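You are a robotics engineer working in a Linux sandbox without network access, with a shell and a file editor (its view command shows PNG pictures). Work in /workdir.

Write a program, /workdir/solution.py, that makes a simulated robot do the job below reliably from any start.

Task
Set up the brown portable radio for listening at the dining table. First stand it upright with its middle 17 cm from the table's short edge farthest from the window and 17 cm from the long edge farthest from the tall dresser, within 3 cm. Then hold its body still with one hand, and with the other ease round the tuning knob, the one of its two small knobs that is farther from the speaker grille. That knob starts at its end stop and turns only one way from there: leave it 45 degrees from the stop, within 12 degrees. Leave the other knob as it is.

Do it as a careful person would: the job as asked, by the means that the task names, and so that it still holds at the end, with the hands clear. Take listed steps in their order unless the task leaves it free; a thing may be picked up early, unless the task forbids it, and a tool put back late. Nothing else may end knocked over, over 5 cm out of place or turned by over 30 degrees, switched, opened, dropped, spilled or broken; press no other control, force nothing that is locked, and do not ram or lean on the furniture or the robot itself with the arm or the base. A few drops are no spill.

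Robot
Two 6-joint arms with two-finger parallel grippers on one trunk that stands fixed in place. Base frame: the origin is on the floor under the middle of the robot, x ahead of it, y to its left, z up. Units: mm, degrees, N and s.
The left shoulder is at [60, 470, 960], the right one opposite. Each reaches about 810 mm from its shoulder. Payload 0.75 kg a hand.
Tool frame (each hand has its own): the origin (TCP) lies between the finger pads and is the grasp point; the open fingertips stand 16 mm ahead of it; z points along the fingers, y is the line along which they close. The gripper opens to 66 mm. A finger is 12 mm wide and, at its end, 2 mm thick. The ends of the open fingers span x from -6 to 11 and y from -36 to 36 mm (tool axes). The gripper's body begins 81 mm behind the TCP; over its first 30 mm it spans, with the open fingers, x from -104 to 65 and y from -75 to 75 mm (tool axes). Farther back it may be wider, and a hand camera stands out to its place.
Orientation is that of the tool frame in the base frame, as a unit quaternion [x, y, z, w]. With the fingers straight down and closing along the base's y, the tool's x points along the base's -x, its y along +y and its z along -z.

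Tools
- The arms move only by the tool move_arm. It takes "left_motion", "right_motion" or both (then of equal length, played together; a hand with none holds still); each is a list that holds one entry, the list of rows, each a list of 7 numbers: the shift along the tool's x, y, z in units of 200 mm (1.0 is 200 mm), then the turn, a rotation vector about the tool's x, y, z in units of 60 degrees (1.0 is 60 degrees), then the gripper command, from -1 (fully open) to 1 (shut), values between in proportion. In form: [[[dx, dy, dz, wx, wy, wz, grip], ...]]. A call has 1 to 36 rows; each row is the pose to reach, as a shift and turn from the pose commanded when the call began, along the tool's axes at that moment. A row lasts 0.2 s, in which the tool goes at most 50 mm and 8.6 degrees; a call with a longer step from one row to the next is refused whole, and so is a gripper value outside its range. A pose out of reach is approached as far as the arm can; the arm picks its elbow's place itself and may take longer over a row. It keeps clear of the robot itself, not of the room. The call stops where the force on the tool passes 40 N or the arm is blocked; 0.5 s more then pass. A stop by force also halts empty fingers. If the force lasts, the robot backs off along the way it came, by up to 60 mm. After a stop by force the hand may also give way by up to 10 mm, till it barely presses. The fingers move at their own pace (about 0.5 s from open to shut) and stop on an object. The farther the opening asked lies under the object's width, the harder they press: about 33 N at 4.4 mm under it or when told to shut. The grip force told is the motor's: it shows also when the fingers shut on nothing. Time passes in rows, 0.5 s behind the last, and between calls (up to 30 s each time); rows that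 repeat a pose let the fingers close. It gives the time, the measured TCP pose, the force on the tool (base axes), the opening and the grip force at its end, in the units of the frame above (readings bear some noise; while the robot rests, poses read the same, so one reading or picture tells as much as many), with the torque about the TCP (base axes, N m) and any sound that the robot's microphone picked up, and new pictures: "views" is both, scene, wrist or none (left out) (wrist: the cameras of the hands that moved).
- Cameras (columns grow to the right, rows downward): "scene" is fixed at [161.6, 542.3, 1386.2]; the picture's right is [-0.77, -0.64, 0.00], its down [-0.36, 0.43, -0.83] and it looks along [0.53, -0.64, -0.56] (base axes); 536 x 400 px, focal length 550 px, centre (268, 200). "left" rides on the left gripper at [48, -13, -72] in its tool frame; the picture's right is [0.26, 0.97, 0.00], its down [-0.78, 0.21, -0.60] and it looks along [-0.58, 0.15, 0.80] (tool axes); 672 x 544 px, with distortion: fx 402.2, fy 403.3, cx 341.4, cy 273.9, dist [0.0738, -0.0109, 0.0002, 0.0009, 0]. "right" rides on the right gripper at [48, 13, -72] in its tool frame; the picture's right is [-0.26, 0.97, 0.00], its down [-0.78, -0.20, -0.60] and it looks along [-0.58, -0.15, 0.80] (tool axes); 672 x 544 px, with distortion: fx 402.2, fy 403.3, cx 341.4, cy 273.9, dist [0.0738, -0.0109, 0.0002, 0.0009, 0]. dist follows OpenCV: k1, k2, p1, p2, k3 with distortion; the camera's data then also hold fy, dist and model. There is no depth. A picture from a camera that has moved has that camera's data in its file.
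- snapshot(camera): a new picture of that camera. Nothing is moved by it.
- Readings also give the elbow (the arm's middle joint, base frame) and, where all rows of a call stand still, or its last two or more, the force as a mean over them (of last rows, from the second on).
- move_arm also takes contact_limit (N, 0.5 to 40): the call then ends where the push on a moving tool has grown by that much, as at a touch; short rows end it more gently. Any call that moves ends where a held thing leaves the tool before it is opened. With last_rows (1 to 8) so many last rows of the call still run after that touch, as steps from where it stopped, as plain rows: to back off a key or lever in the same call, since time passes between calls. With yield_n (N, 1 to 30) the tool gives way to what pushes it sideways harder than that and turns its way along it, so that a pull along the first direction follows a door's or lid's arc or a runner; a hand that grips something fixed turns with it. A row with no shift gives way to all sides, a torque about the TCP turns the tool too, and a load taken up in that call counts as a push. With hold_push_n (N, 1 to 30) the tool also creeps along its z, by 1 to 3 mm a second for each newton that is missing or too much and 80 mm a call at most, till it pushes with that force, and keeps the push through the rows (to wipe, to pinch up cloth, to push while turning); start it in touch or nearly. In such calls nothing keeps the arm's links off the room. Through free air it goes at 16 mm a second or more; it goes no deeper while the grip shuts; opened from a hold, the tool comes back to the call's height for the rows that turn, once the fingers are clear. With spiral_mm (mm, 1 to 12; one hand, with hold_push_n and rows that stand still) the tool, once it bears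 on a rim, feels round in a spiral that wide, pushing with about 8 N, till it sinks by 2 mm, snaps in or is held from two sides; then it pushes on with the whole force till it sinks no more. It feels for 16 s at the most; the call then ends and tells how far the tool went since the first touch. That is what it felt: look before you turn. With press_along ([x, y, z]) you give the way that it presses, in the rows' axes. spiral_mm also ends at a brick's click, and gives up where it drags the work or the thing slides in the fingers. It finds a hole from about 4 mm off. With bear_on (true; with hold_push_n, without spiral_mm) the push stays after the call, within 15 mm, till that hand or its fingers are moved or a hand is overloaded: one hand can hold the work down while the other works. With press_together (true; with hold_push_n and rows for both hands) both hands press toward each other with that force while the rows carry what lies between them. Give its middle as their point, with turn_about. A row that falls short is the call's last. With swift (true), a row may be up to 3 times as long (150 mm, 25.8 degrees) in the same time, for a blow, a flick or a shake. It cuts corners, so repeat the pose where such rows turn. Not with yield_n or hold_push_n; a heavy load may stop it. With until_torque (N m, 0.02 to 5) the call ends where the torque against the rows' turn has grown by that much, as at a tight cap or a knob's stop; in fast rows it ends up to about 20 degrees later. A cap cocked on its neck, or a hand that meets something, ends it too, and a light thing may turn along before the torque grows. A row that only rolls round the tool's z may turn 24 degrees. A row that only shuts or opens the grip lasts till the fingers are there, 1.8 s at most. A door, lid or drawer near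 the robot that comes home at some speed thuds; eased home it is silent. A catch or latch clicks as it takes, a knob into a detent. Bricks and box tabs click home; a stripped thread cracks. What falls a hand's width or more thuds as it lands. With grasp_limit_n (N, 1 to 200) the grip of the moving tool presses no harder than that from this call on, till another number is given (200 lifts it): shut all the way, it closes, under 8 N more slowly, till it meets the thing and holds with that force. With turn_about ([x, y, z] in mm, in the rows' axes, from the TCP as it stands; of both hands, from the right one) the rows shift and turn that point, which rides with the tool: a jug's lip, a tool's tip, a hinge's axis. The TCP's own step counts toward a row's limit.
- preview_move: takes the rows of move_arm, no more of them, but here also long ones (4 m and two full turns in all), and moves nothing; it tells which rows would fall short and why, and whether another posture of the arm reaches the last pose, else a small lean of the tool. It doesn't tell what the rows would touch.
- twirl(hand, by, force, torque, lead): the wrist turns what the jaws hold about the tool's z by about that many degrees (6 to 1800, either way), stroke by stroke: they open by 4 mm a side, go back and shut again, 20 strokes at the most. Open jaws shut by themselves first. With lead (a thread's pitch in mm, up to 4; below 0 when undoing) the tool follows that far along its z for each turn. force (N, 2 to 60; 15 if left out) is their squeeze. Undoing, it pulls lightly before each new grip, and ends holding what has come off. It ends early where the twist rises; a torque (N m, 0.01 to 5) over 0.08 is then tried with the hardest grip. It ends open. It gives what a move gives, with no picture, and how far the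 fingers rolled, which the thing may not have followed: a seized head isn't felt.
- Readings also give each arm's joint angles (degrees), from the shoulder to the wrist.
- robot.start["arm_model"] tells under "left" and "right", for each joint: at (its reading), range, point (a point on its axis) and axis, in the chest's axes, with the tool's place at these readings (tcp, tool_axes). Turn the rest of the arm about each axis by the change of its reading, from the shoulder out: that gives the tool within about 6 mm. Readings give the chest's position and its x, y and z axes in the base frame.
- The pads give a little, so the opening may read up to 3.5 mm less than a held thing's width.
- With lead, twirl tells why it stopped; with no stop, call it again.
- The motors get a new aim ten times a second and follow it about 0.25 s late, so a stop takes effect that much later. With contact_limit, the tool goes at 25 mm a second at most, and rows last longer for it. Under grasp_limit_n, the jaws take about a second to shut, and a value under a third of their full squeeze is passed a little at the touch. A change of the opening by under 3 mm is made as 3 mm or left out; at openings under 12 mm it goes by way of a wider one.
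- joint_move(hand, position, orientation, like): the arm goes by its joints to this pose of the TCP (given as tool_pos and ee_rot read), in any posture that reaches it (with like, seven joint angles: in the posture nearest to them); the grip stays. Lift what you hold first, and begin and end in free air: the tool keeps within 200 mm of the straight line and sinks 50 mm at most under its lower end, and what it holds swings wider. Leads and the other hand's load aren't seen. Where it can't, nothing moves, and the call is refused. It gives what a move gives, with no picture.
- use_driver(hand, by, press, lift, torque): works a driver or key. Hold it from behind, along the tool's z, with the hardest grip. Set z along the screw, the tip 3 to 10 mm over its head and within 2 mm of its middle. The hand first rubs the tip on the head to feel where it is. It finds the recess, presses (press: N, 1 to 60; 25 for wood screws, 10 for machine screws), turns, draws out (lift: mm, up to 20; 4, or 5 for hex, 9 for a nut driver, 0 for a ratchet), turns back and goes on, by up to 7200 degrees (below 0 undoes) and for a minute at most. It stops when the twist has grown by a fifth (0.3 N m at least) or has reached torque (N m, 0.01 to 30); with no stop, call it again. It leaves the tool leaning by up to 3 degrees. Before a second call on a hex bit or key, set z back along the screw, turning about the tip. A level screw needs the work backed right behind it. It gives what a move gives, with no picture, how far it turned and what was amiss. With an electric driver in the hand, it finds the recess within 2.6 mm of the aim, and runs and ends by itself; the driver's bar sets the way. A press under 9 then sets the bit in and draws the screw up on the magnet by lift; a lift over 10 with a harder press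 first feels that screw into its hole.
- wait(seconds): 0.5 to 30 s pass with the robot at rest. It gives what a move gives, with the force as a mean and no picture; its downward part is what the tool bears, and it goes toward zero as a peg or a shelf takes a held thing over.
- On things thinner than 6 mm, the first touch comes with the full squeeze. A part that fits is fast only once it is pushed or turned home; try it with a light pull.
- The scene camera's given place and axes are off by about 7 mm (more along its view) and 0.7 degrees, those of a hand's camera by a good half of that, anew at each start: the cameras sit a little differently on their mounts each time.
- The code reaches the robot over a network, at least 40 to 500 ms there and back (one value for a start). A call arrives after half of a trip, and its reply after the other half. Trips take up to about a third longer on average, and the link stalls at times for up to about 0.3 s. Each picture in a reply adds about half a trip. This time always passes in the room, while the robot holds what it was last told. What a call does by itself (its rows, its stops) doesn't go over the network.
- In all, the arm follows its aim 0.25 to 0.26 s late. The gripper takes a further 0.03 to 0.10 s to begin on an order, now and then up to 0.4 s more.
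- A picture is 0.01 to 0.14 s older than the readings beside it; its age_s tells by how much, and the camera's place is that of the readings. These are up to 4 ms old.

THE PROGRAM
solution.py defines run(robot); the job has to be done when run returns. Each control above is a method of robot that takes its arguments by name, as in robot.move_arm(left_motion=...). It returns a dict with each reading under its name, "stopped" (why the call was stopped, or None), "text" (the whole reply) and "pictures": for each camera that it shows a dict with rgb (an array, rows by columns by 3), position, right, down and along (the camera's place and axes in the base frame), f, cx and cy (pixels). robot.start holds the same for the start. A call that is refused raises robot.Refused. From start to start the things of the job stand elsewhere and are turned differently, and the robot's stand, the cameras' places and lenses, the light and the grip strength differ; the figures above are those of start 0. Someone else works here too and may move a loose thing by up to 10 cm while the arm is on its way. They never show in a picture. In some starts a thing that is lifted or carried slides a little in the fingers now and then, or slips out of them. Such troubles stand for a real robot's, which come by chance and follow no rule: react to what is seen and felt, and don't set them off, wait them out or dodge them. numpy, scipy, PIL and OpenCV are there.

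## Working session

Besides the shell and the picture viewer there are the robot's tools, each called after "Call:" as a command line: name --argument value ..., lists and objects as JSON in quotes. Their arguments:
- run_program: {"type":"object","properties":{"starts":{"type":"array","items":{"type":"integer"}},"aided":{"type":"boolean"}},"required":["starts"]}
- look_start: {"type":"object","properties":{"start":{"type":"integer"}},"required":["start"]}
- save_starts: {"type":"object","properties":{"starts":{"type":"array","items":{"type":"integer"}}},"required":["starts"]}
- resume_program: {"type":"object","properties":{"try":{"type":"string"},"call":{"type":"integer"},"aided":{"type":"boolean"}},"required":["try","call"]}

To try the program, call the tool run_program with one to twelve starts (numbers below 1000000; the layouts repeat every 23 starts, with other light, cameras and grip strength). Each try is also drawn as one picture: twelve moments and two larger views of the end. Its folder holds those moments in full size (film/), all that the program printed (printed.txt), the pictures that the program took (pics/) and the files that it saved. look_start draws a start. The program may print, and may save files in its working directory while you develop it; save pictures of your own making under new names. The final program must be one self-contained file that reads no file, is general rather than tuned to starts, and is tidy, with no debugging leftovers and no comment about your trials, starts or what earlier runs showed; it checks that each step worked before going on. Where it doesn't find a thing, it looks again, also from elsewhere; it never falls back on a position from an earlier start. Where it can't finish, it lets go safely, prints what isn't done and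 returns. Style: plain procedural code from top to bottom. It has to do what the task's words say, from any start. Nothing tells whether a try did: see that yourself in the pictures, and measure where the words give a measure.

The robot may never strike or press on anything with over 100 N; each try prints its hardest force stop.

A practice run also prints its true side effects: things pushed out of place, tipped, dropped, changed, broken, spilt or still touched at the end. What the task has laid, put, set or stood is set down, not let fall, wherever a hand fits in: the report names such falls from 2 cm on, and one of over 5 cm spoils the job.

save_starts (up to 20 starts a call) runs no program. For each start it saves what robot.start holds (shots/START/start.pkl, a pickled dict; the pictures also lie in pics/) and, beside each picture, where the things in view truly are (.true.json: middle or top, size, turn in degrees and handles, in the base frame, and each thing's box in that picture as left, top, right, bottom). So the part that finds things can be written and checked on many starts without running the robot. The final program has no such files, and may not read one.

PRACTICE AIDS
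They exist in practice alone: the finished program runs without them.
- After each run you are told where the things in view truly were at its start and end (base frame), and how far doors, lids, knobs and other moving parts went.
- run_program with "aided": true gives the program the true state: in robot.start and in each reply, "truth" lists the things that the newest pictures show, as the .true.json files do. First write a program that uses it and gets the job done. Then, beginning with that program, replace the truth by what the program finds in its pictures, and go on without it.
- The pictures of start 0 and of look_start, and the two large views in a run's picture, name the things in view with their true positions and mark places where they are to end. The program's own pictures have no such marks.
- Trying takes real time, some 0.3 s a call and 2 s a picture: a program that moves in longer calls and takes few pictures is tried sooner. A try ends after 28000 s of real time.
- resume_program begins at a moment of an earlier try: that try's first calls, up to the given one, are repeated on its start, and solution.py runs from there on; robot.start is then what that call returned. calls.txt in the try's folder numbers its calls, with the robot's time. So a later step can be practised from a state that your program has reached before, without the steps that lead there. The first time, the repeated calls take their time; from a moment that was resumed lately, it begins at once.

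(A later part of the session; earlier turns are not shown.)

View /workdir/runs/027_start313/film.png

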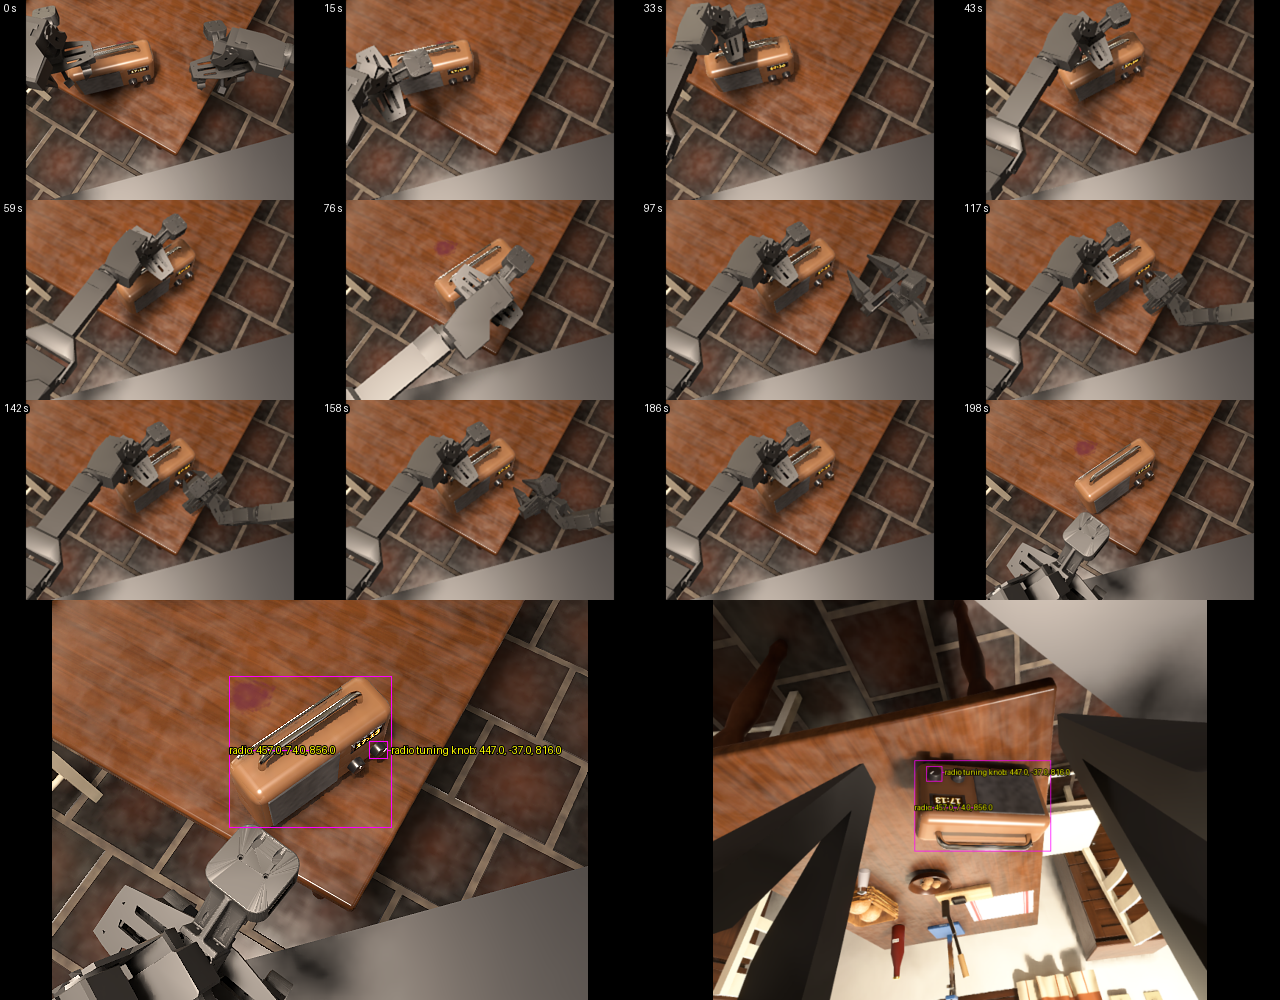

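```bash
cd /workdir && python3 -c "
from PIL import Image, ImageDraw
names=['075','078','082','085','093','096','100','111','114','116','124']
W=4
im=Image.new('RGB',(W*504,3*408))
for i,n in enumerate(names):
    p=Image.open(f'runs/027_start313/pics/{n}_right.png').convert('RGB').resize((504,408))
    ImageDraw.Draw(p).text((5,5),n,fill=(255,255,0))
    im.paste(p,((i%W)*504,(i//W)*408))
im.save('tmp/k313.png')
"; cat runs/027_start313/calls.txt | head -34; cat build.sh; cat dev/dev.py
```

```text
1 0.2 s snapshot
2 0.8 s snapshot
3 3.9 s move_arm
4 8.1 s move_arm
5 8.4 s snapshot
6 8.8 s snapshot
7 9.4 s snapshot
8 15.1 s move_arm
9 15.4 s snapshot
10 19.0 s move_arm
11 20.8 s move_arm
12 21.1 s snapshot
13 24.1 s move_arm
14 24.4 s snapshot
15 26.1 s move_arm
16 27.7 s move_arm
17 29.4 s move_arm
18 30.9 s move_arm
19 32.5 s move_arm
20 34.7 s move_arm
21 35.0 s snapshot
22 37.6 s move_arm
23 37.9 s snapshot
24 40.1 s move_arm
25 40.4 s snapshot
26 42.6 s move_arm
27 43.0 s snapshot
28 45.2 s move_arm
29 45.5 s snapshot
30 47.8 s move_arm
31 48.0 s snapshot
32 49.9 s move_arm
33 51.5 s move_arm
34 53.1 s move_arm
#!/bin/bash
# build.sh [final]
cd /workdir
if [ "$1" = final ]; then
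  for f in dev/p?_*.py; do cat $f; echo; done | grep -v '#DEV' | sed -e 's/"robot"\].Refused as why:/"robot"].Refused:/' | python3 -c "import re, sys; print(re.sub(r'\\n{4,}', '\\n' * 3, sys.stdin.read()).rstrip())" > solution.py
else
  for f in dev/p?_*.py dev/dev.py; do cat $f; echo; done > solution.py
fi
python3 -m py_compile solution.py && wc -l solution.py

# ---- development only
import pickle, sys
DEV = {"log": [], "text": open("notes.txt", "w"), "truth": {}, "calls": 0, "t": 0}
np.set_printoptions(precision=1, suppress=True, linewidth=250)


def dev(*things):
    out = [("%.2f" % t if isinstance(t, (float, np.floating)) else str(np.array(t, float)) if isinstance(t, tuple) else str(t)) for t in things]
    print("[%d %.1f]" % (DEV["calls"], DEV["t"]), *out, file=DEV["text"], flush=True)


def dev_move(rig, paths):
    r = rig["now"]
    names = [f.f_code.co_name for f in (sys._getframe(k) for k in range(1, 5)) if f.f_code.co_name != "dev_move"]
    names = [n for n in names if n not in ("play", "glide")][:2]
    for hand, path in paths.items():
        tool = true_pose(rig, hand)
        dev(" ", "<".join(names), hand[0], "n=%d" % len(path), tool[:3, 3].round(), "err", tool[:3, 3] - path[-1][:3, 3],
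            "%.1f" % apart(tool, path[-1])[1], "tau", arm_torques(rig, hand), "F%.0f" % np.linalg.norm(r[hand + "_ft_force"]), "lead", lead_of(rig, hand), "sag", rig["sags"][hand], "gap %.0f" % r[hand + "_finger_gap"],
            "q", np.delete(r[hand + "_joint angles"], 2).round().astype(int).tolist(), r["stopped"] or "",
            [l for l in r["text"].split("\n") if not l.startswith(("t:", "left_", "right_", "chest", "left joints", "right joints", "stops so far"))] or "")


def dev_fit(tag, cam, view, fit, radio, *more):
    seen = inverse(radio) @ fit["radio"]
    dev(tag, cam, "sure" if fit["sure"] else "UNSURE", fit["edges"], fit["share"], "seen off", carry_points(seen, 90 * Z[None])[0] - 90 * Z, rotation_vector(seen[:3, :3]), *more)
    if DEV["log"]:
        DEV["log"][-1].update(fit={k: v for k, v in fit.items()}, mount=view.get("mount"), tag=tag, radio=radio, camera=view["camera"])


class Logged:
    def __init__(self, robot):
        self.robot, self.Refused, self.start = robot, robot.Refused, robot.start
        self.now = robot.start
        self.keep(robot.start, "start")

    def keep(self, r, name):
        DEV["t"] = r.get("t", DEV["t"])
        if "left_tool_pos" in r:
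            self.now = r
        for t in r.get("truth") or []:
            DEV["truth"][t["name"]] = t
        if r.get("truth") and r.get("pictures"):
            T = {t["name"]: t for t in r["truth"]}
            if "radio" in T:
                dev("   truth", T["radio"]["centre"], T["radio"]["yaw"] + 90, T["radio"]["tilt"], T["radio"]["foot_top_z"][0], T["radio"]["handles"][0], [T[k]["now"] for k in ("radio tuning knob", "radio volume knob") if k in T])
        if r.get("pictures"):
            DEV["log"].append(dict(tag=name, call=DEV["calls"], r={k: v for k, v in self.now.items() if k != "pictures"}, pictures=r["pictures"], truth=dict(DEV["truth"])))
        return r

    def __getattr__(self, name):
        def call(**kw):
            DEV["calls"] += 1
            return self.keep(getattr(self.robot, name)(**kw), name)
        return call


def dev_look(rig, *cams):
    for cam in cams:
        rig["robot"].snapshot(camera=cam)
        DEV["log"][-1]["tag"] = "dev"


plain_run, plain_play = run, play


def play(rig, paths, push=None, **options):
    stopped = plain_play(rig, paths, push, **options)
    dev_move(rig, paths)
    return stopped


def run(robot):
    try:
        plain_run(Logged(robot))
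    finally:
        pickle.dump(DEV["log"], open("log.pkl", "wb"))
```

View /workdir/tmp/k313.png

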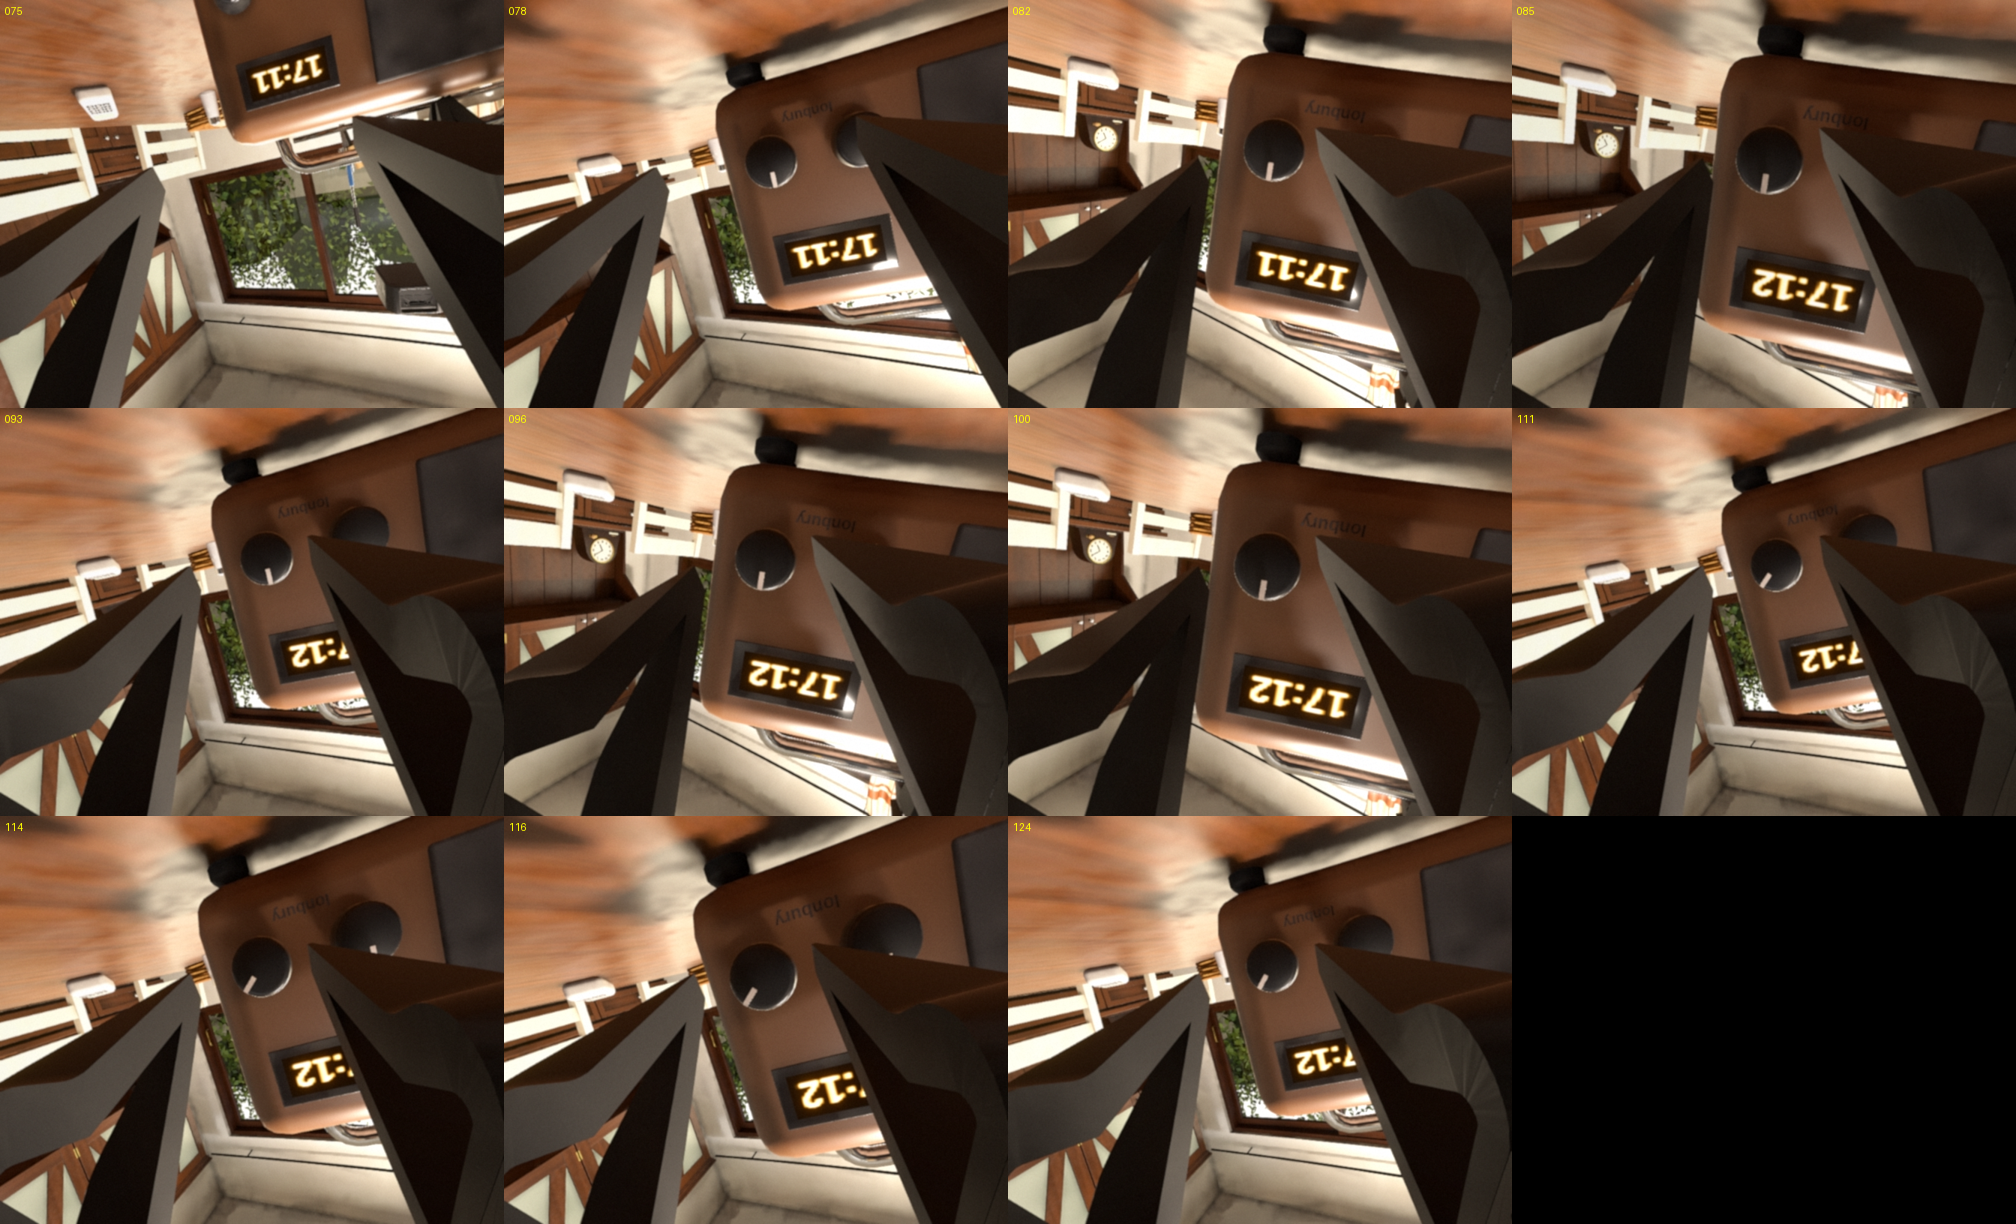

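```bash
cd /workdir && ./build.sh && cat tmp/n.sh
```

```text
1219 solution.py
#!/bin/bash
sed -e 's/place_and_hold/P/g; s/carry_radio/C/g; s/\.0\b//g; s/  */ /g; s/\[ /[/g; s/ \]/]/g; s/, / /g; s/^\[\([0-9]*\) [0-9.]*\]/\1/' $1/notes.txt | cut -c1-${2:-200}
```

Call:
run_program --starts '[313,308]' --aided true

```text
start 313: the program ran to its end; ended at 175 s after 105 calls; force stops 0; side effects: none; picture: runs/028_start313/film.png
truly, at the start (base frame, mm): radio middle [521.0, 199.0, 856.0], turned -90.0 degrees; dining table top [1061.0, 283.0, 760.0], turned -135.0 degrees; radio tuning knob middle [470.0, 101.0, 816.0], turned to 0.0 degrees (shut 0.0, open 270.0); radio volume knob middle [470.0, 147.0, 816.0], turned to 0.0 degrees (shut 0.0, open 270.0)
truly, at the end (base frame, mm): radio middle [460.0, 71.0, 856.0], turned -65.0 degrees; radio tuning knob middle [454.0, -40.0, 816.0], turned to 40.9 degrees (shut 0.0, open 270.0)
truly, parts that move: radio tuning knob turns from 0 (shut) to 270 (open) degrees: 0 at the start, 0 to 46.2 on the way, 40.9 at the end; radio volume knob turns from 0 (shut) to 270 (open) degrees: 0 at the start, 0 to 0 on the way, 0 at the end
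Done: the radio stands 5 mm from its place, with its tuning knob turned.

start 308: the program ran to its end; ended at 132 s after 90 calls; force stops 0; side effects: none; picture: runs/028_start308/film.png
truly, at the start (base frame, mm): radio middle [456.0, -1.0, 856.0], turned -90.0 degrees; dining table top [1131.0, 212.0, 760.0], turned -135.0 degrees; radio tuning knob middle [405.0, -100.0, 816.0], turned to 0.0 degrees (shut 0.0, open 270.0); radio volume knob middle [405.0, -53.0, 816.0], turned to 0.0 degrees (shut 0.0, open 270.0)
truly, at the end (base frame, mm): radio middle [523.0, 7.0, 856.0], turned -62.0 degrees; dining table top [1131.0, 212.0, 760.0], turned -135.0 degrees; radio tuning knob middle [524.0, -104.0, 816.0], turned to 41.8 degrees (shut 0.0, open 270.0)
truly, parts that move: radio tuning knob turns from 0 (shut) to 270 (open) degrees: 0 at the start, 0 to 41.8 on the way, 41.8 at the end; radio volume knob turns from 0 (shut) to 270 (open) degrees: 0 at the start, 0 to 0 on the way, 0 at the end
Done: the radio stands 5 mm from its place, with its tuning knob turned.
```

```bash
cd /workdir && bash tmp/n.sh runs/028_start313 220 | sed -n '/come_before\|swing/,$p' | head -90
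```

```text
59 swing_to<<genexpr> r n=1 [365. -80. 1035.] err [-0.4 1.1 -1.3] 0.6 tau [0.3 -1.8 1.5] F6 lead [-0.1 0. 0.2] sag [-0.2 0.8 -0.1] gap 66 q [66 10 123 48 -53 -34] 
60 come_before_knob r n=7 [337. -97. 925.] err [2.3 -1.3 1.1] 0.7 tau [0.2 -1.4 0.5] F4 lead [0.1 0.1 0.1] sag [-0. 0.7 0.] gap 66 q [67 12 126 67 -38 -44] 
61 truth [459 71 856] 25.00 1 760.00 [461 72 944] [0 0]
61 sight right sure 51 0.98 seen off [-11.3 -0.7 -4.] [-1.7 0.2 -0.2] [11.5 1.7]
62 reach r n=10 [391. -68. 820.] err [-2.4 -1.2 -3.5] 0.9 tau [-0.1 -2.8 -1.] F12 lead [-0.1 0. -0.8] sag [0. 1.2 -0.6] gap 66 q [62 34 117 50 -40 -28] 
63 truth [459 71 856] 25.00 1 760.00 [461 72 944] [0 0]
63 sight right sure 66 0.97 seen off [-2.1 0.4 -1.2] [-0. -0. 0.6] [1.8 0.6]
63 pointer 1.02 [-1. -0.4]
63 turned 0.00
64 reach r n=12 [411. -54. 823.] err [1.3 1.4 -0.2] 0.4 tau [0.5 -2.1 -1.5] F13 lead [0.1 0.4 -0.4] sag [-0.1 1.2 -0.1] gap 39 q [64 39 107 66 -47 -62] 
65 truth [459 71 856] 25.00 1 760.00 [461 72 944] [0 0]
65 sight right sure 48 0.96 seen off [-1.6 0.3 -2.] [0.2 0.3 -0.1] [2.8 0.4]
66 reach r n=2 [423. -50. 825.] err [-0.1 -0.9 1.6] 0.5 tau [-0.7 -2. -1.9] F14 lead [-0.3 0.2 -0.7] sag [0. 1. -0.3] gap 39 q [63 40 105 66 -46 -64] 
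67 truth [459 71 856] 25.00 1 760.00 [461 72 944] [0 0]
67 sight right sure 46 0.94 seen off [0.2 -0.1 -0.1] [-0.1 -0. -0.4] [0.8 0.4]
68 reach r n=6 [451. -36. 823.] err [0.7 -0.1 -0.3] 0.2 tau [-0.2 -1.9 -1.8] F14 lead [-0.3 0.3 -0.5] sag [-0.2 1.1 -0.1] gap 39 q [61 43 98 69 -43 -68] 
69 truth [459 71 856] 25.00 1 760.00 [460 72 944] [0 0]
70 set_opening<twist_knob r n=1 [450. -36. 822.] err [0. 0. 0.] 0 tau [-0.3 -1.7 -1.4] F11 lead [-0.3 0.4 -0.4] sag [-0.2 1.1 -0.1] gap 27 q [61 43 98 69 -43 -68] 
71 twist_knob<tune r n=23 [456. -42. 824.] err [2.9 -2.1 1.1] 0.5 tau [0.4 3.5 2.4] F20 lead [-0. 2.3 0.4] sag [-0.2 1.1 -0.1] gap 27 q [52 39 108 24 -32 7] 
72 truth [459 71 856] 25.00 1 760.00 [460 71 944] [45.9 0]
73 truth [459 71 856] 25.00 1 760.00 [460 71 944] [45.9 0]
74 set_opening<twist_knob r n=1 [455. -43. 823.] err [0. 0. 0.] 0 tau [0.1 2.7 1.7] F15 lead [-0. 2.3 -0.] sag [-0.2 1.1 -0.1] gap 39 q [52 39 108 24 -33 7] 
75 twist_knob r n=6 [423. -59. 822.] err [-0.2 -0.6 -1.3] 0.7 tau [0.6 3.3 1.9] F17 lead [0.2 2.4 0.1] sag [-0. 1.1 -0.4] gap 39 q [54 36 116 24 -37 9] 
76 reach r n=10 [393. -67. 823.] err [-0.3 -0.2 -0.6] 0.7 tau [0.4 3.2 1.6] F16 lead [0.4 2.3 -0.1] sag [0.2 1. -0.4] gap 39 q [62 34 117 50 -41 -27] 
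77 truth [459 71 856] 25.00 0 760.00 [460 71 944] [45.9 0]
77 sight right sure 52 0.96 seen off [1.3 -0.5 1.4] [-0.1 -0.4 -0.1] [1.5 0.4]
77 pointer 1.17 [47. -0.8]
77 turned 50.09
78 reach r n=3 [412. -58. 827.] err [0.8 0.8 3.4] 0.9 tau [-0.7 -2.3 -1.9] F14 lead [-0.2 0.2 -0.5] sag [0.1 1.2 -0.1] gap 39 q [60 36 113 49 -40 -27] 
79 reach r n=2 [410. -60. 822.] err [-0.9 -1. -1.3] 0.1 tau [-0.4 -1.8 1.2] F5 lead [-0.3 0.3 0.] sag [-0.1 1. -0.2] gap 39 q [60 36 114 47 -39 -26] 
80 truth [459 71 856] 25.00 0 760.00 [460 71 944] [45.9 0]
80 sight right sure 49 0.89 seen off [-0.3 -0.7 0.1] [-0.1 -0. -0.5] [1.2 0.5]
81 reach r n=2 [424. -52. 824.] err [-0.7 0.4 0.6] 0.3 tau [-0.5 -1.9 -2.1] F14 lead [-0.2 0.1 -0.8] sag [-0. 0.9 -0.4] gap 39 q [59 37 110 48 -38 -28] 
82 truth [459 71 856] 25.00 0 760.00 [460 71 944] [45.9 0]
82 sight right sure 49 0.88 seen off [-0.5 0.8 -0.1] [0.1 0.1 0.2] [0.5 0.2]
83 reach r n=6 [452. -40. 823.] err [0.3 -0.5 -0.7] 0.1 tau [-0.3 -1.7 -2.] F14 lead [-0.2 0.2 -0.9] sag [-0. 0.9 -0.4] gap 39 q [57 40 104 49 -34 -31] 
84 truth [459 71 856] 25.00 0 760.00 [460 71 944] [45.9 0]
85 set_opening<twist_knob r n=1 [452. -40. 823.] err [0. 0. 0.] 0 tau [-0.3 -2.2 -1.8] F14 lead [-0.1 0.2 -0.8] sag [-0. 0.9 -0.4] gap 27 q [57 40 104 49 -34 -31] 
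86 twist_knob<tune r n=3 [452. -39. 822.] err [-0.2 0.4 -0.4] 0.3 tau [0.6 -2.3 -2.4] F17 lead [0.1 0.2 -0.7] sag [-0. 0.9 -0.4] gap 27 q [58 40 103 55 -35 -40] 
87 truth [459 71 856] 25.00 0 760.00 [460 71 944] [40.9 0]
88 truth [459 71 856] 25.00 0 760.00 [460 71 944] [40.9 0]
89 set_opening<twist_knob r n=1 [452. -39. 822.] err [0. 0. 0.] 0 tau [0.4 -2.3 -0.6] F10 lead [0.1 0.2 -0.8] sag [-0. 0.9 -0.4] gap 39 q [58 40 103 55 -35 -40] 
90 twist_knob r n=6 [422. -54. 820.] err [1.3 -0.1 -2.2] 0.5 tau [0.5 3.9 1.3] F17 lead [0.2 2.6 0.3] sag [-0. 1. 0.] gap 39 q [60 37 110 54 -39 -36] 
91 reach r n=3 [392. -68. 824.] err [-0.7 -0.8 0.2] 0.2 tau [0.5 4. 0.8] F16 lead [0.2 2.5 0.] sag [-0. 0.9 -0.1] gap 39 q [63 34 117 51 -42 -28] 
92 truth [459 71 856] 25.00 0 760.00 [460 71 944] [40.9 0]
92 sight right sure 52 0.93 seen off [0.1 0.5 -1.4] [-0.1 0.1 0.6] [1.7 0.6]
92 pointer 1.16 [42. -0.8]
92 turned 44.05
93 leave_knob r n=7 [336. -95. 887.] err [1.4 0.5 3.4] 0.6 tau [0.7 2.9 1.7] F15 lead [0.4 2.1 0.2] sag [0.1 0.9 -0.1] gap 39 q [69 18 129 61 -42 -35] 
94 leave_knob r n=8 [364. -82. 1034.] err [-1.4 -1.7 -2.] 0.7 tau [-0.3 3. -1.7] F9 lead [-0.2 1.8 -0.9] sag [-0.1 0.6 -0.6] gap 39 q [68 9 125 50 -55 -36] 
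94 like [72.4 -14.1 0. 87.5 0. 90. 0.]
95 swing_to<leave_knob r n=1 [161. -217. 1140.] err [1. 3.3 -9.7] 1.5 tau [0.3 2.5 -1.6] F6 lead [0. 1.1 -0.8] sag [-0.1 0.1 -0.5] gap 39 q [72 -24 100 -6 94 14] 
96 bear<let_go l n=2 [450. 109. 928.] err [0.7 0.4 0.1] 0.3 tau [-0.3 -5.5 1.5] F13 lead [0. -0.7 0.4] sag [0. 0.3 -0.] gap 7 q [40 26 79 10 59 -30] 
97 bear<let_go l n=2 [451. 109. 928.] err [0.3 0.1 -0.1] 0 tau [-0.7 -1.4 -3.2] F23 lead [0. 0.4 -0.] sag [0. 0.3 -0.] gap 7 q [40 26 79 10 59 -30] 
98 truth [460 71 856] 25.00 0 760.00 [461 71 944] [40.9 0]
99 set_opening<let_go l n=1 [450. 109. 928.] err [0. 0. 0.] 0 tau [0.3 0.2 1.2] F7 lead [0.1 0.4 -0.] sag [0. 0.3 -0.] gap 34 q [40 26 79 10 59 -30] 
100 let_go l n=7 [445. 122. 986.] err [3. -3.6 3.] 1.5 tau [-0.2 4.3 -2.5] F9 lead [0.1 1.8 -0.2] sag [0.2 -0. 0.3] gap 34 q [39 21 77 10 66 -30] 
101 let_go l n=4 [413. 126. 1045.] err [0.6 1.2 1.2] 0.4 tau [-0.2 3.5 -2.3] F8 lead [-0. 1.5 -0.5] sag [0.1 0. -0.] gap 34 q [41 15 74 8 75 -26] 
102 look_round l n=14 [158. 221. 1152.] err [-2.5 0.9 2.5] 0.7 tau [-0.3 3. 1.] F14 lead [0.7 0.9 0.3] sag [0.9 -0.4 0.1] gap 66 q [73 -25 98 -6 91 19] 
102 look_round r n=14 [160. -221. 1151.] err [-0.3 -1.1 1.1] 0.6 tau [0.2 1.2 -1.4] F5 lead [-0.3 1.2 -0.4] sag [-0.4 0.7 -0.1] gap 66 q [72 -24 98 -5 92 18] 
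103 truth [460 71 856] 25.00 0 760.00 [460 71 944] [40.9]
104 truth [460 71 856] 25.00 0 760.00 [460 71 944] [40.9]
105 truth [460 71 856] 25.00 0 760.00 [460 71 944] [40.9]
105 search scene sure 111 0.87 seen off [466.3 78.8 763.4] [-0.2 0.4 24.4]
105 search left sure 115 0.90 seen off [451.6 68.8 760.8] [-0.1 1.4 23.3]
105 search right sure 117 0.91 seen off [456.6 81. 756.7] [-2.1 -0.1 28.4]
105 locate [-0.1 -0.1 0.5 0.3 -0. 0.6 -0.2 0.2 -1.1]
105 corner [110. 53.] [110. 55.] 1.00
105 survey [465.3 77.1] 25.02 goal [461. 80.5] off [4.2 -3.4]
```

```bash
cd /workdir && cat > solution.py <<'EOF'
def run(robot):
    print(robot.start["text"])
    r = robot.snapshot(camera="right")
    print([(t["name"], t.get("centre"), t.get("now")) for t in r.get("truth") or []])
EOF
```

```text
(no output)
```

Call:
resume_program --try "027_start313" --call 69

```text
start 313: the program ran to its end; ended at 117 s after 1 calls; force stops 0; side effects: radio is still touched; radio volume is still touched; picture: runs/029_start313/film.png
truly, at the start (base frame, mm): radio middle [521.0, 199.0, 856.0], turned -90.0 degrees; dining table top [1061.0, 283.0, 760.0], turned -135.0 degrees; radio tuning knob middle [470.0, 101.0, 816.0], turned to 0.0 degrees (shut 0.0, open 270.0); radio volume knob middle [470.0, 147.0, 816.0], turned to 0.0 degrees (shut 0.0, open 270.0)
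truly, at the end (base frame, mm): radio middle [456.0, 74.0, 856.0], turned -67.0 degrees; dining table top [1061.0, 283.0, 760.0], turned -135.0 degrees; radio tuning knob middle [446.0, -37.0, 816.0], turned to 0.0 degrees (shut 0.0, open 270.0); radio volume knob middle [429.0, 6.0, 816.0], turned to 0.2 degrees (shut 0.0, open 270.0)
truly, parts that move: radio tuning knob turns from 0 (shut) to 270 (open) degrees: 0 at the start, 0 to 0 on the way, 0 at the end; radio volume knob turns from 0 (shut) to 270 (open) degrees: 0 at the start, 0 to 0.2 on the way, 0.2 at the end
t: 116.7
left_tool_pos: [443.0, 110.6, 933.0]
left_ee_rot: [0.553, 0.818, -0.099, 0.123]
left_ft_force: [2.8, 0.5, 17.3]
left_wrist_torque: [0.23, -0.12, -0.05]
left_finger_gap: 7.1
left_finger_force: 32.9
left_joint angles: [39.4, 25.6, 0.0, 80.2, 11.6, 59.4, -33.5]
left_elbow: [202.1, 352.9, 1205.2]
right_tool_pos: [432.8, -26.4, 822.2]
right_ee_rot: [-0.31, 0.777, -0.062, 0.544]
right_ft_force: [-12.6, -16.1, 8.3]
right_wrist_torque: [0.02, -0.26, 0.1]
right_finger_gap: 38.8
right_finger_force: 0.0
right_joint angles: [63.6, 44.1, 0.0, 96.7, 72.4, -46.0, -69.6]
right_elbow: [171.7, -244.9, 1134.1]
right joints allow a turn about the tool's z of: [240.0, -100.0]
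chest position: [-0.5, -0.1, 960.0]
chest axes: [[1.0, 0.0, 0.0005], [0.0, 1.0, 0.0], [-0.0005, 0.0, 1.0]]
[]
```

Call:
resume_program --try "027_start313" --call 71

```text
start 313: the program ran to its end; ended at 121 s after 1 calls; force stops 0; side effects: radio is still touched; picture: runs/030_start313/film.png
truly, at the start (base frame, mm): radio middle [521.0, 199.0, 856.0], turned -90.0 degrees; dining table top [1061.0, 283.0, 760.0], turned -135.0 degrees; radio tuning knob middle [470.0, 101.0, 816.0], turned to 0.0 degrees (shut 0.0, open 270.0); radio volume knob middle [470.0, 147.0, 816.0], turned to 0.0 degrees (shut 0.0, open 270.0)
truly, at the end (base frame, mm): radio middle [456.0, 74.0, 856.0], turned -67.0 degrees; radio tuning knob middle [447.0, -37.0, 816.0], turned to 0.0 degrees (shut 0.0, open 270.0); radio volume knob middle [429.0, 6.0, 816.0], turned to 0.0 degrees (shut 0.0, open 270.0)
truly, parts that move: radio tuning knob turns from 0 (shut) to 270 (open) degrees: 0 at the start, 0 to 0 on the way, 0 at the end; radio volume knob turns from 0 (shut) to 270 (open) degrees: 0 at the start, 0 to 2.4 on the way, 0 at the end
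t: 119.9
left_tool_pos: [443.1, 110.6, 933.1]
left_ee_rot: [0.553, 0.818, -0.1, 0.124]
left_ft_force: [1.9, 1.3, 18.1]
left_wrist_torque: [0.29, -0.23, 0.02]
left_finger_gap: 7.1
left_finger_force: 32.9
left_joint angles: [39.4, 25.6, 0.0, 80.2, 11.6, 59.4, -33.4]
left_elbow: [202.1, 353.9, 1205.2]
right_tool_pos: [438.7, -34.2, 817.5]
right_ee_rot: [-0.303, 0.781, -0.071, 0.542]
right_ft_force: [0.5, 4.5, 2.1]
right_wrist_torque: [0.0, -0.07, -0.19]
right_finger_gap: 39.1
right_finger_force: 0.0
right_joint angles: [62.9, 44.6, 0.0, 96.7, 72.7, -46.5, -69.4]
right_elbow: [174.7, -244.9, 1132.1]
right joints allow a turn about the tool's z of: [240.0, -100.0]
chest position: [-0.4, 0.0, 960.0]
chest axes: [[1.0, 0.0, 0.0003], [0.0, 1.0, -0.0001], [-0.0003, 0.0001, 1.0]]
[]
```

Call:
resume_program --try "027_start313" --call 83

```text
start 313: the program ran to its end; ended at 142 s after 1 calls; force stops 0; side effects: radio is still touched; picture: runs/031_start313/film.png
truly, at the start (base frame, mm): radio middle [521.0, 199.0, 856.0], turned -90.0 degrees; dining table top [1061.0, 283.0, 760.0], turned -135.0 degrees; radio tuning knob middle [470.0, 101.0, 816.0], turned to 0.0 degrees (shut 0.0, open 270.0); radio volume knob middle [470.0, 147.0, 816.0], turned to 0.0 degrees (shut 0.0, open 270.0)
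truly, at the end (base frame, mm): radio middle [456.0, 74.0, 856.0], turned -67.0 degrees; radio tuning knob middle [447.0, -37.0, 816.0], turned to 0.0 degrees (shut 0.0, open 270.0); radio volume knob middle [429.0, 6.0, 816.0], turned to 0.0 degrees (shut 0.0, open 270.0)
truly, parts that move: radio tuning knob turns from 0 (shut) to 270 (open) degrees: 0 at the start, 0 to 0 on the way, 0 at the end; radio volume knob turns from 0 (shut) to 270 (open) degrees: 0 at the start, 0 to 5.8 on the way, 0 at the end
t: 141.7
left_tool_pos: [443.3, 110.8, 933.0]
left_ee_rot: [0.553, 0.818, -0.1, 0.124]
left_ft_force: [2.8, -0.2, 21.4]
left_wrist_torque: [0.88, 0.07, -0.08]
left_finger_gap: 6.8
left_finger_force: 32.9
left_joint angles: [39.4, 25.6, 0.0, 80.2, 11.6, 59.4, -33.4]
left_elbow: [202.1, 353.9, 1205.2]
right_tool_pos: [435.2, -27.2, 820.4]
right_ee_rot: [-0.308, 0.779, -0.062, 0.543]
right_ft_force: [-9.1, -6.2, 4.9]
right_wrist_torque: [0.09, 0.25, 0.47]
right_finger_gap: 38.8
right_finger_force: 0.0
right_joint angles: [63.3, 44.4, 0.0, 96.3, 72.5, -45.8, -69.3]
right_elbow: [172.7, -244.9, 1133.1]
right joints allow a turn about the tool's z of: [240.0, -100.0]
chest position: [-0.6, -0.2, 960.0]
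chest axes: [[1.0, 0.0, 0.0005], [0.0, 1.0, 0.0002], [-0.0005, -0.0002, 1.0]]
[]
```

```bash
cd /workdir && cp solution.py tmp/stub.py; ./build.sh final && cmp solution.py tmp/final_v2.py && echo restored; ls runs/029_start313/pics runs/030_start313/pics runs/031_start313/pics | tail -40
```

```text
1115 solution.py
restored
runs/029_start313/pics:
090_right.json
090_right.png

runs/030_start313/pics:
093_right.json
093_right.png

runs/031_start313/pics:
108_right.json
108_right.png
```

```bash
cd /workdir && python3 -c "
from PIL import Image, ImageDraw
names=['runs/027_start313/pics/085_right.png','runs/029_start313/pics/090_right.png','runs/030_start313/pics/093_right.png','runs/027_start313/pics/100_right.png','runs/031_start313/pics/108_right.png']
import glob
print(sorted(glob.glob('runs/028_start313/pics/*right.png')))
W=3
im=Image.new('RGB',(W*672,2*544))
for i,n in enumerate(names):
    p=Image.open(n).convert('RGB')
    ImageDraw.Draw(p).text((5,5),n,fill=(255,255,0))
    im.paste(p,((i%W)*672,(i//W)*544))
im.save('tmp/k313b.png')
"
```

```text
['runs/028_start313/pics/000_right.png', 'runs/028_start313/pics/002_right.png', 'runs/028_start313/pics/008_right.png', 'runs/028_start313/pics/015_right.png', 'runs/028_start313/pics/017_right.png', 'runs/028_start313/pics/026_right.png', 'runs/028_start313/pics/029_right.png', 'runs/028_start313/pics/031_right.png', 'runs/028_start313/pics/034_right.png', 'runs/028_start313/pics/036_right.png', 'runs/028_start313/pics/039_right.png', 'runs/028_start313/pics/055_right.png', 'runs/028_start313/pics/062_right.png', 'runs/028_start313/pics/064_right.png', 'runs/028_start313/pics/076_right.png', 'runs/028_start313/pics/078_right.png', 'runs/028_start313/pics/081_right.png', 'runs/028_start313/pics/083_right.png', 'runs/028_start313/pics/085_right.png',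 'runs/028_start313/pics/090_right.png', 'runs/028_start313/pics/096_right.png', 'runs/028_start313/pics/099_right.png', 'runs/028_start313/pics/101_right.png', 'runs/028_start313/pics/104_right.png', 'runs/028_start313/pics/107_right.png', 'runs/028_start313/pics/112_right.png', 'runs/028_start313/pics/128_right.png']
```

View /workdir/tmp/k313b.png

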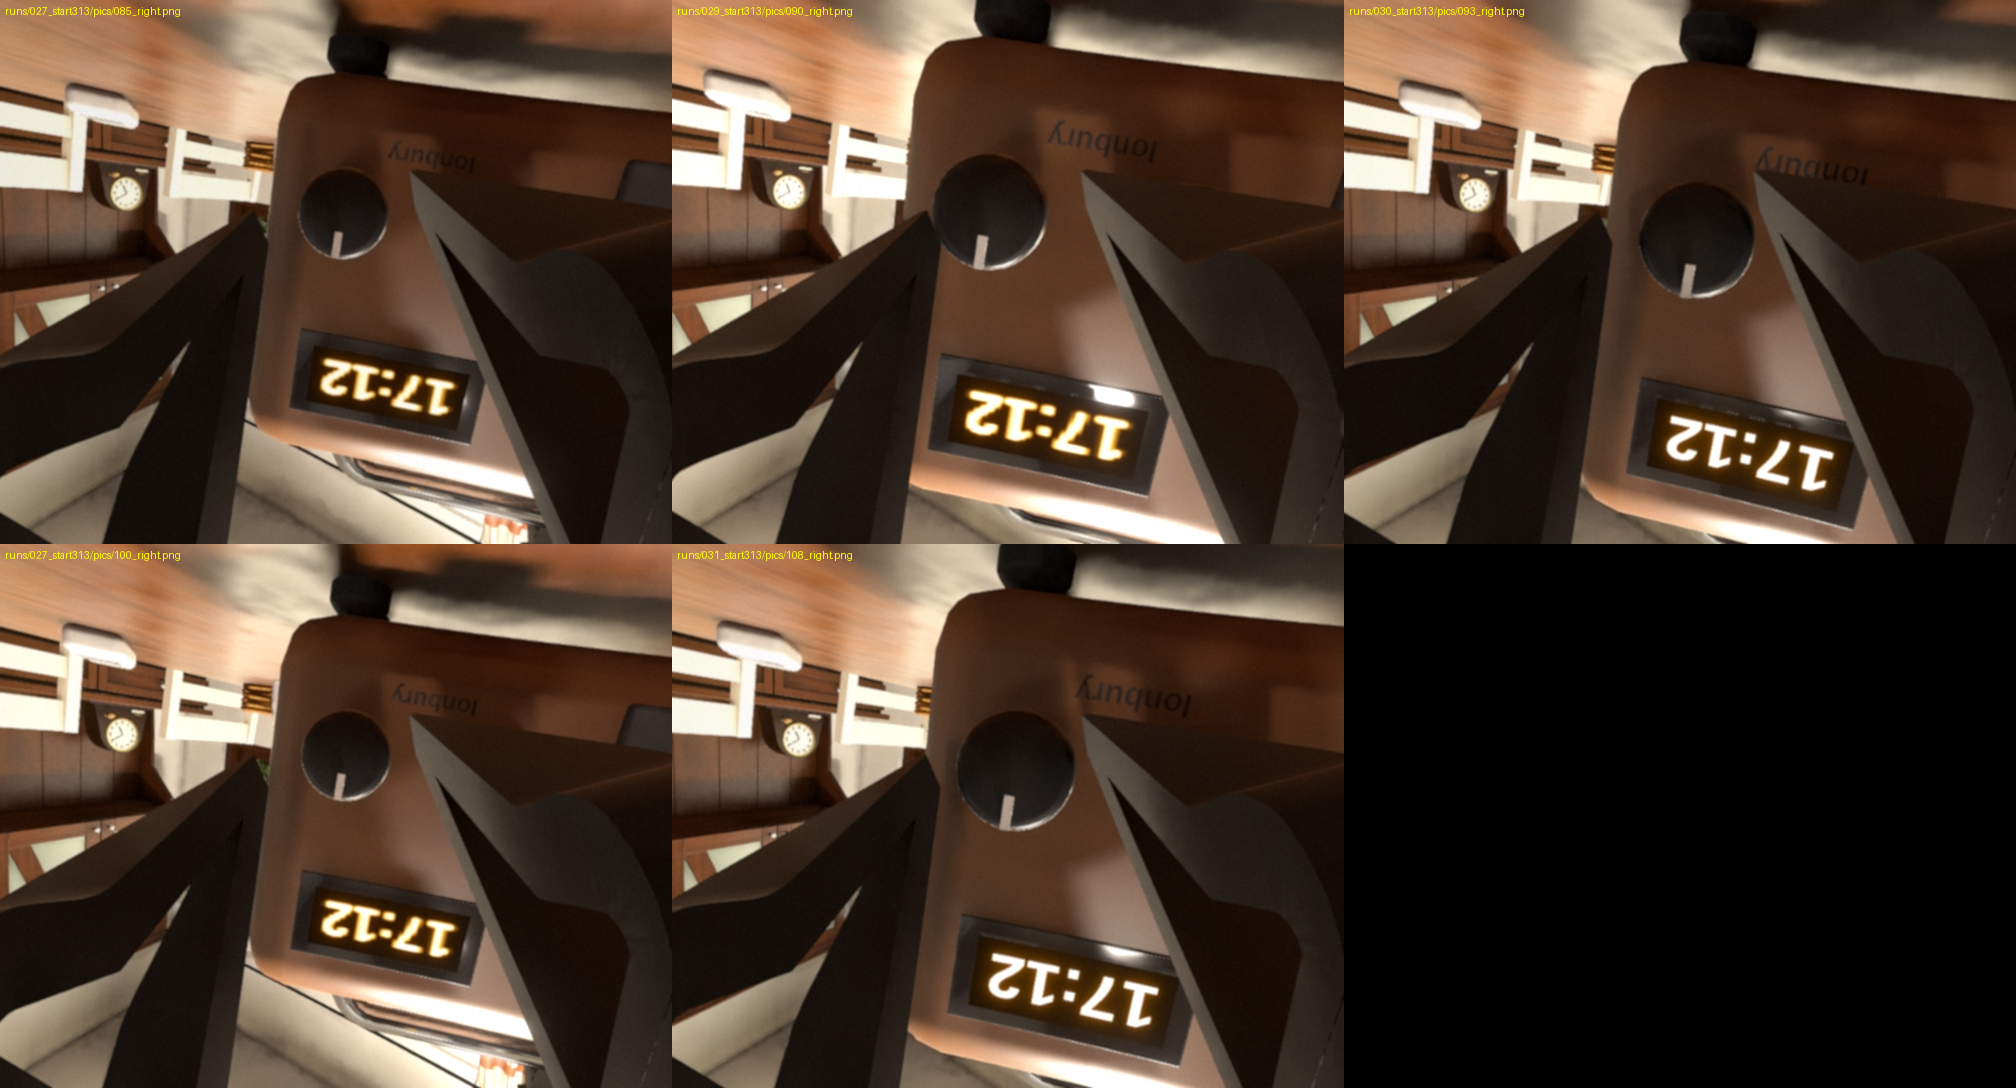

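```bash
cd /workdir && cmp solution.py tmp/final_v2.py && echo final-in-place; grep -n "def twist_knob" -A 32 dev/p5*.py dev/p6*.py | cut -c1-170; cat tmp/relerr.py | head -60; ls runs | cut -d_ -f1 | uniq -c | tr '\n' ' '; ls runs/025_start58; nproc
```

```text
final-in-place
dev/p5_knob.py:90:def twist_knob(rig, radio, by):
dev/p5_knob.py-91-    """Pinches the tuning knob, eases it round by that much and lets it go; tells if it had it."""
dev/p5_knob.py-92-    rig["opening"]["right"], pinched = KNOB_OPENING, False
dev/p5_knob.py-93-    for back in (45, 30):
dev/p5_knob.py-94-        reach(rig, {"right": radio @ knob_pose(-by / 2, back)}, 0.5, 2.5, 4)
dev/p5_knob.py-95-        sight_radio(rig, "right", radio)
dev/p5_knob.py-96-    if reach(rig, {"right": radio @ knob_pose(-by / 2, 0)}, 0.25, 2, 3):
dev/p5_knob.py-97-        dev_look(rig, "right")  #DEV
dev/p5_knob.py-98-        pinched = abs(set_opening(rig, "right", 0.0) - 2 * KNOB_RADIUS) < 6
dev/p5_knob.py-99-        if pinched:
dev/p5_knob.py-100-            axis = radio @ pose(np.eye(3), TUNING_KNOB)
dev/p5_knob.py-101-            pinch = inverse(axis) @ true_pose(rig, "right")
dev/p5_knob.py-102-            rolls = pose(turn(X, np.linspace(0, by, int(abs(by) / 2) + 2)[1:]), np.zeros(3))
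dev/p5_knob.py-103-            play(rig, {"right": axis @ rolls @ pinch}, until_torque=KNOB_TORQUE)
dev/p5_knob.py-104-            dev_look(rig, "right", "scene")  #DEV
dev/p5_knob.py-105-        set_opening(rig, "right", KNOB_OPENING)
dev/p5_knob.py-106-    glide(rig, {"right": shifted(true_pose(rig, "right"), -35 * radio[:3, 0])}, 0.3)
dev/p5_knob.py-107-    return pinched
dev/p5_knob.py-108-
dev/p5_knob.py-109-
dev/p5_knob.py-110-def tune(rig, radio, knob):
dev/p5_knob.py-111-    """Turns the tuning knob away from its stop; tells whether its mark shows the whole turn.
dev/p5_knob.py-112-
dev/p5_knob.py-113-    knob keeps the mark's angle at the stop and the way that the knob turns. Clockwise is tried
dev/p5_knob.py-114-    first, and the other way if the knob does not give.
dev/p5_knob.py-115-    """
dev/p5_knob.py-116-    pinched = False
dev/p5_knob.py-117-    for attempts_left in range(5, -1, -1):
dev/p5_knob.py-118-        angle = read_knob(rig, radio)
dev/p5_knob.py-119-        if angle is None:
dev/p5_knob.py-120-            return False
dev/p5_knob.py-121-        turned = (angle - knob.setdefault("stop", angle) + 180) % 360 - 180
dev/p5_knob.py-122-        dev("turned", turned)  #DEV
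import sys,re,glob,numpy as np
G={6:(453,0),9:(523,0),11:(488,35),12:(453,-71),13:(453,-70),15:(453,-141),17:(523,142)}
for k in (0,3,8,16,18,20): G[k]=(488,106)
num=r'-?\d+\.?\d*'
for d in sorted(glob.glob(sys.argv[1])):
    s=int(d.split('start')[1]); g=np.array(G.get(s%23,(453,71)),float); T=None; out=[]; cams=''
    for l in open(d+'/notes.txt'):
        body=l.split(']',1)[1]
        if body.strip().startswith('truth'):
            T=np.array(re.findall(num,body)[:2],float)
        if ' search ' in l and ' sure ' in l: cams+=body.split()[1][0]
        if 'goal refused' in l: cams+='/'
        if 'survey' in l:
            v=np.array(re.findall(num,body),float)
            out.append('%s abs %.0f rel %.0f'%(cams,np.linalg.norm(v[:2]-T),np.linalg.norm(v[5:7]-(T-g)))); cams=''
    print(s,' | '.join(out))
      1 003       6 004       2 005       1 006       1 007       1 008       1 009       1 010       1 011       1 012       2 013       8 014      12 015       6 016      12 017      12 018      12 019      12 020       1 021       1 022       1 023       1 024      12 025      12 026      12 027       2 028       1 029       1 030       1 031 calls.txt
film
film.png
log.pkl
notes.txt
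pics
printed.txt
solution.py
2
```

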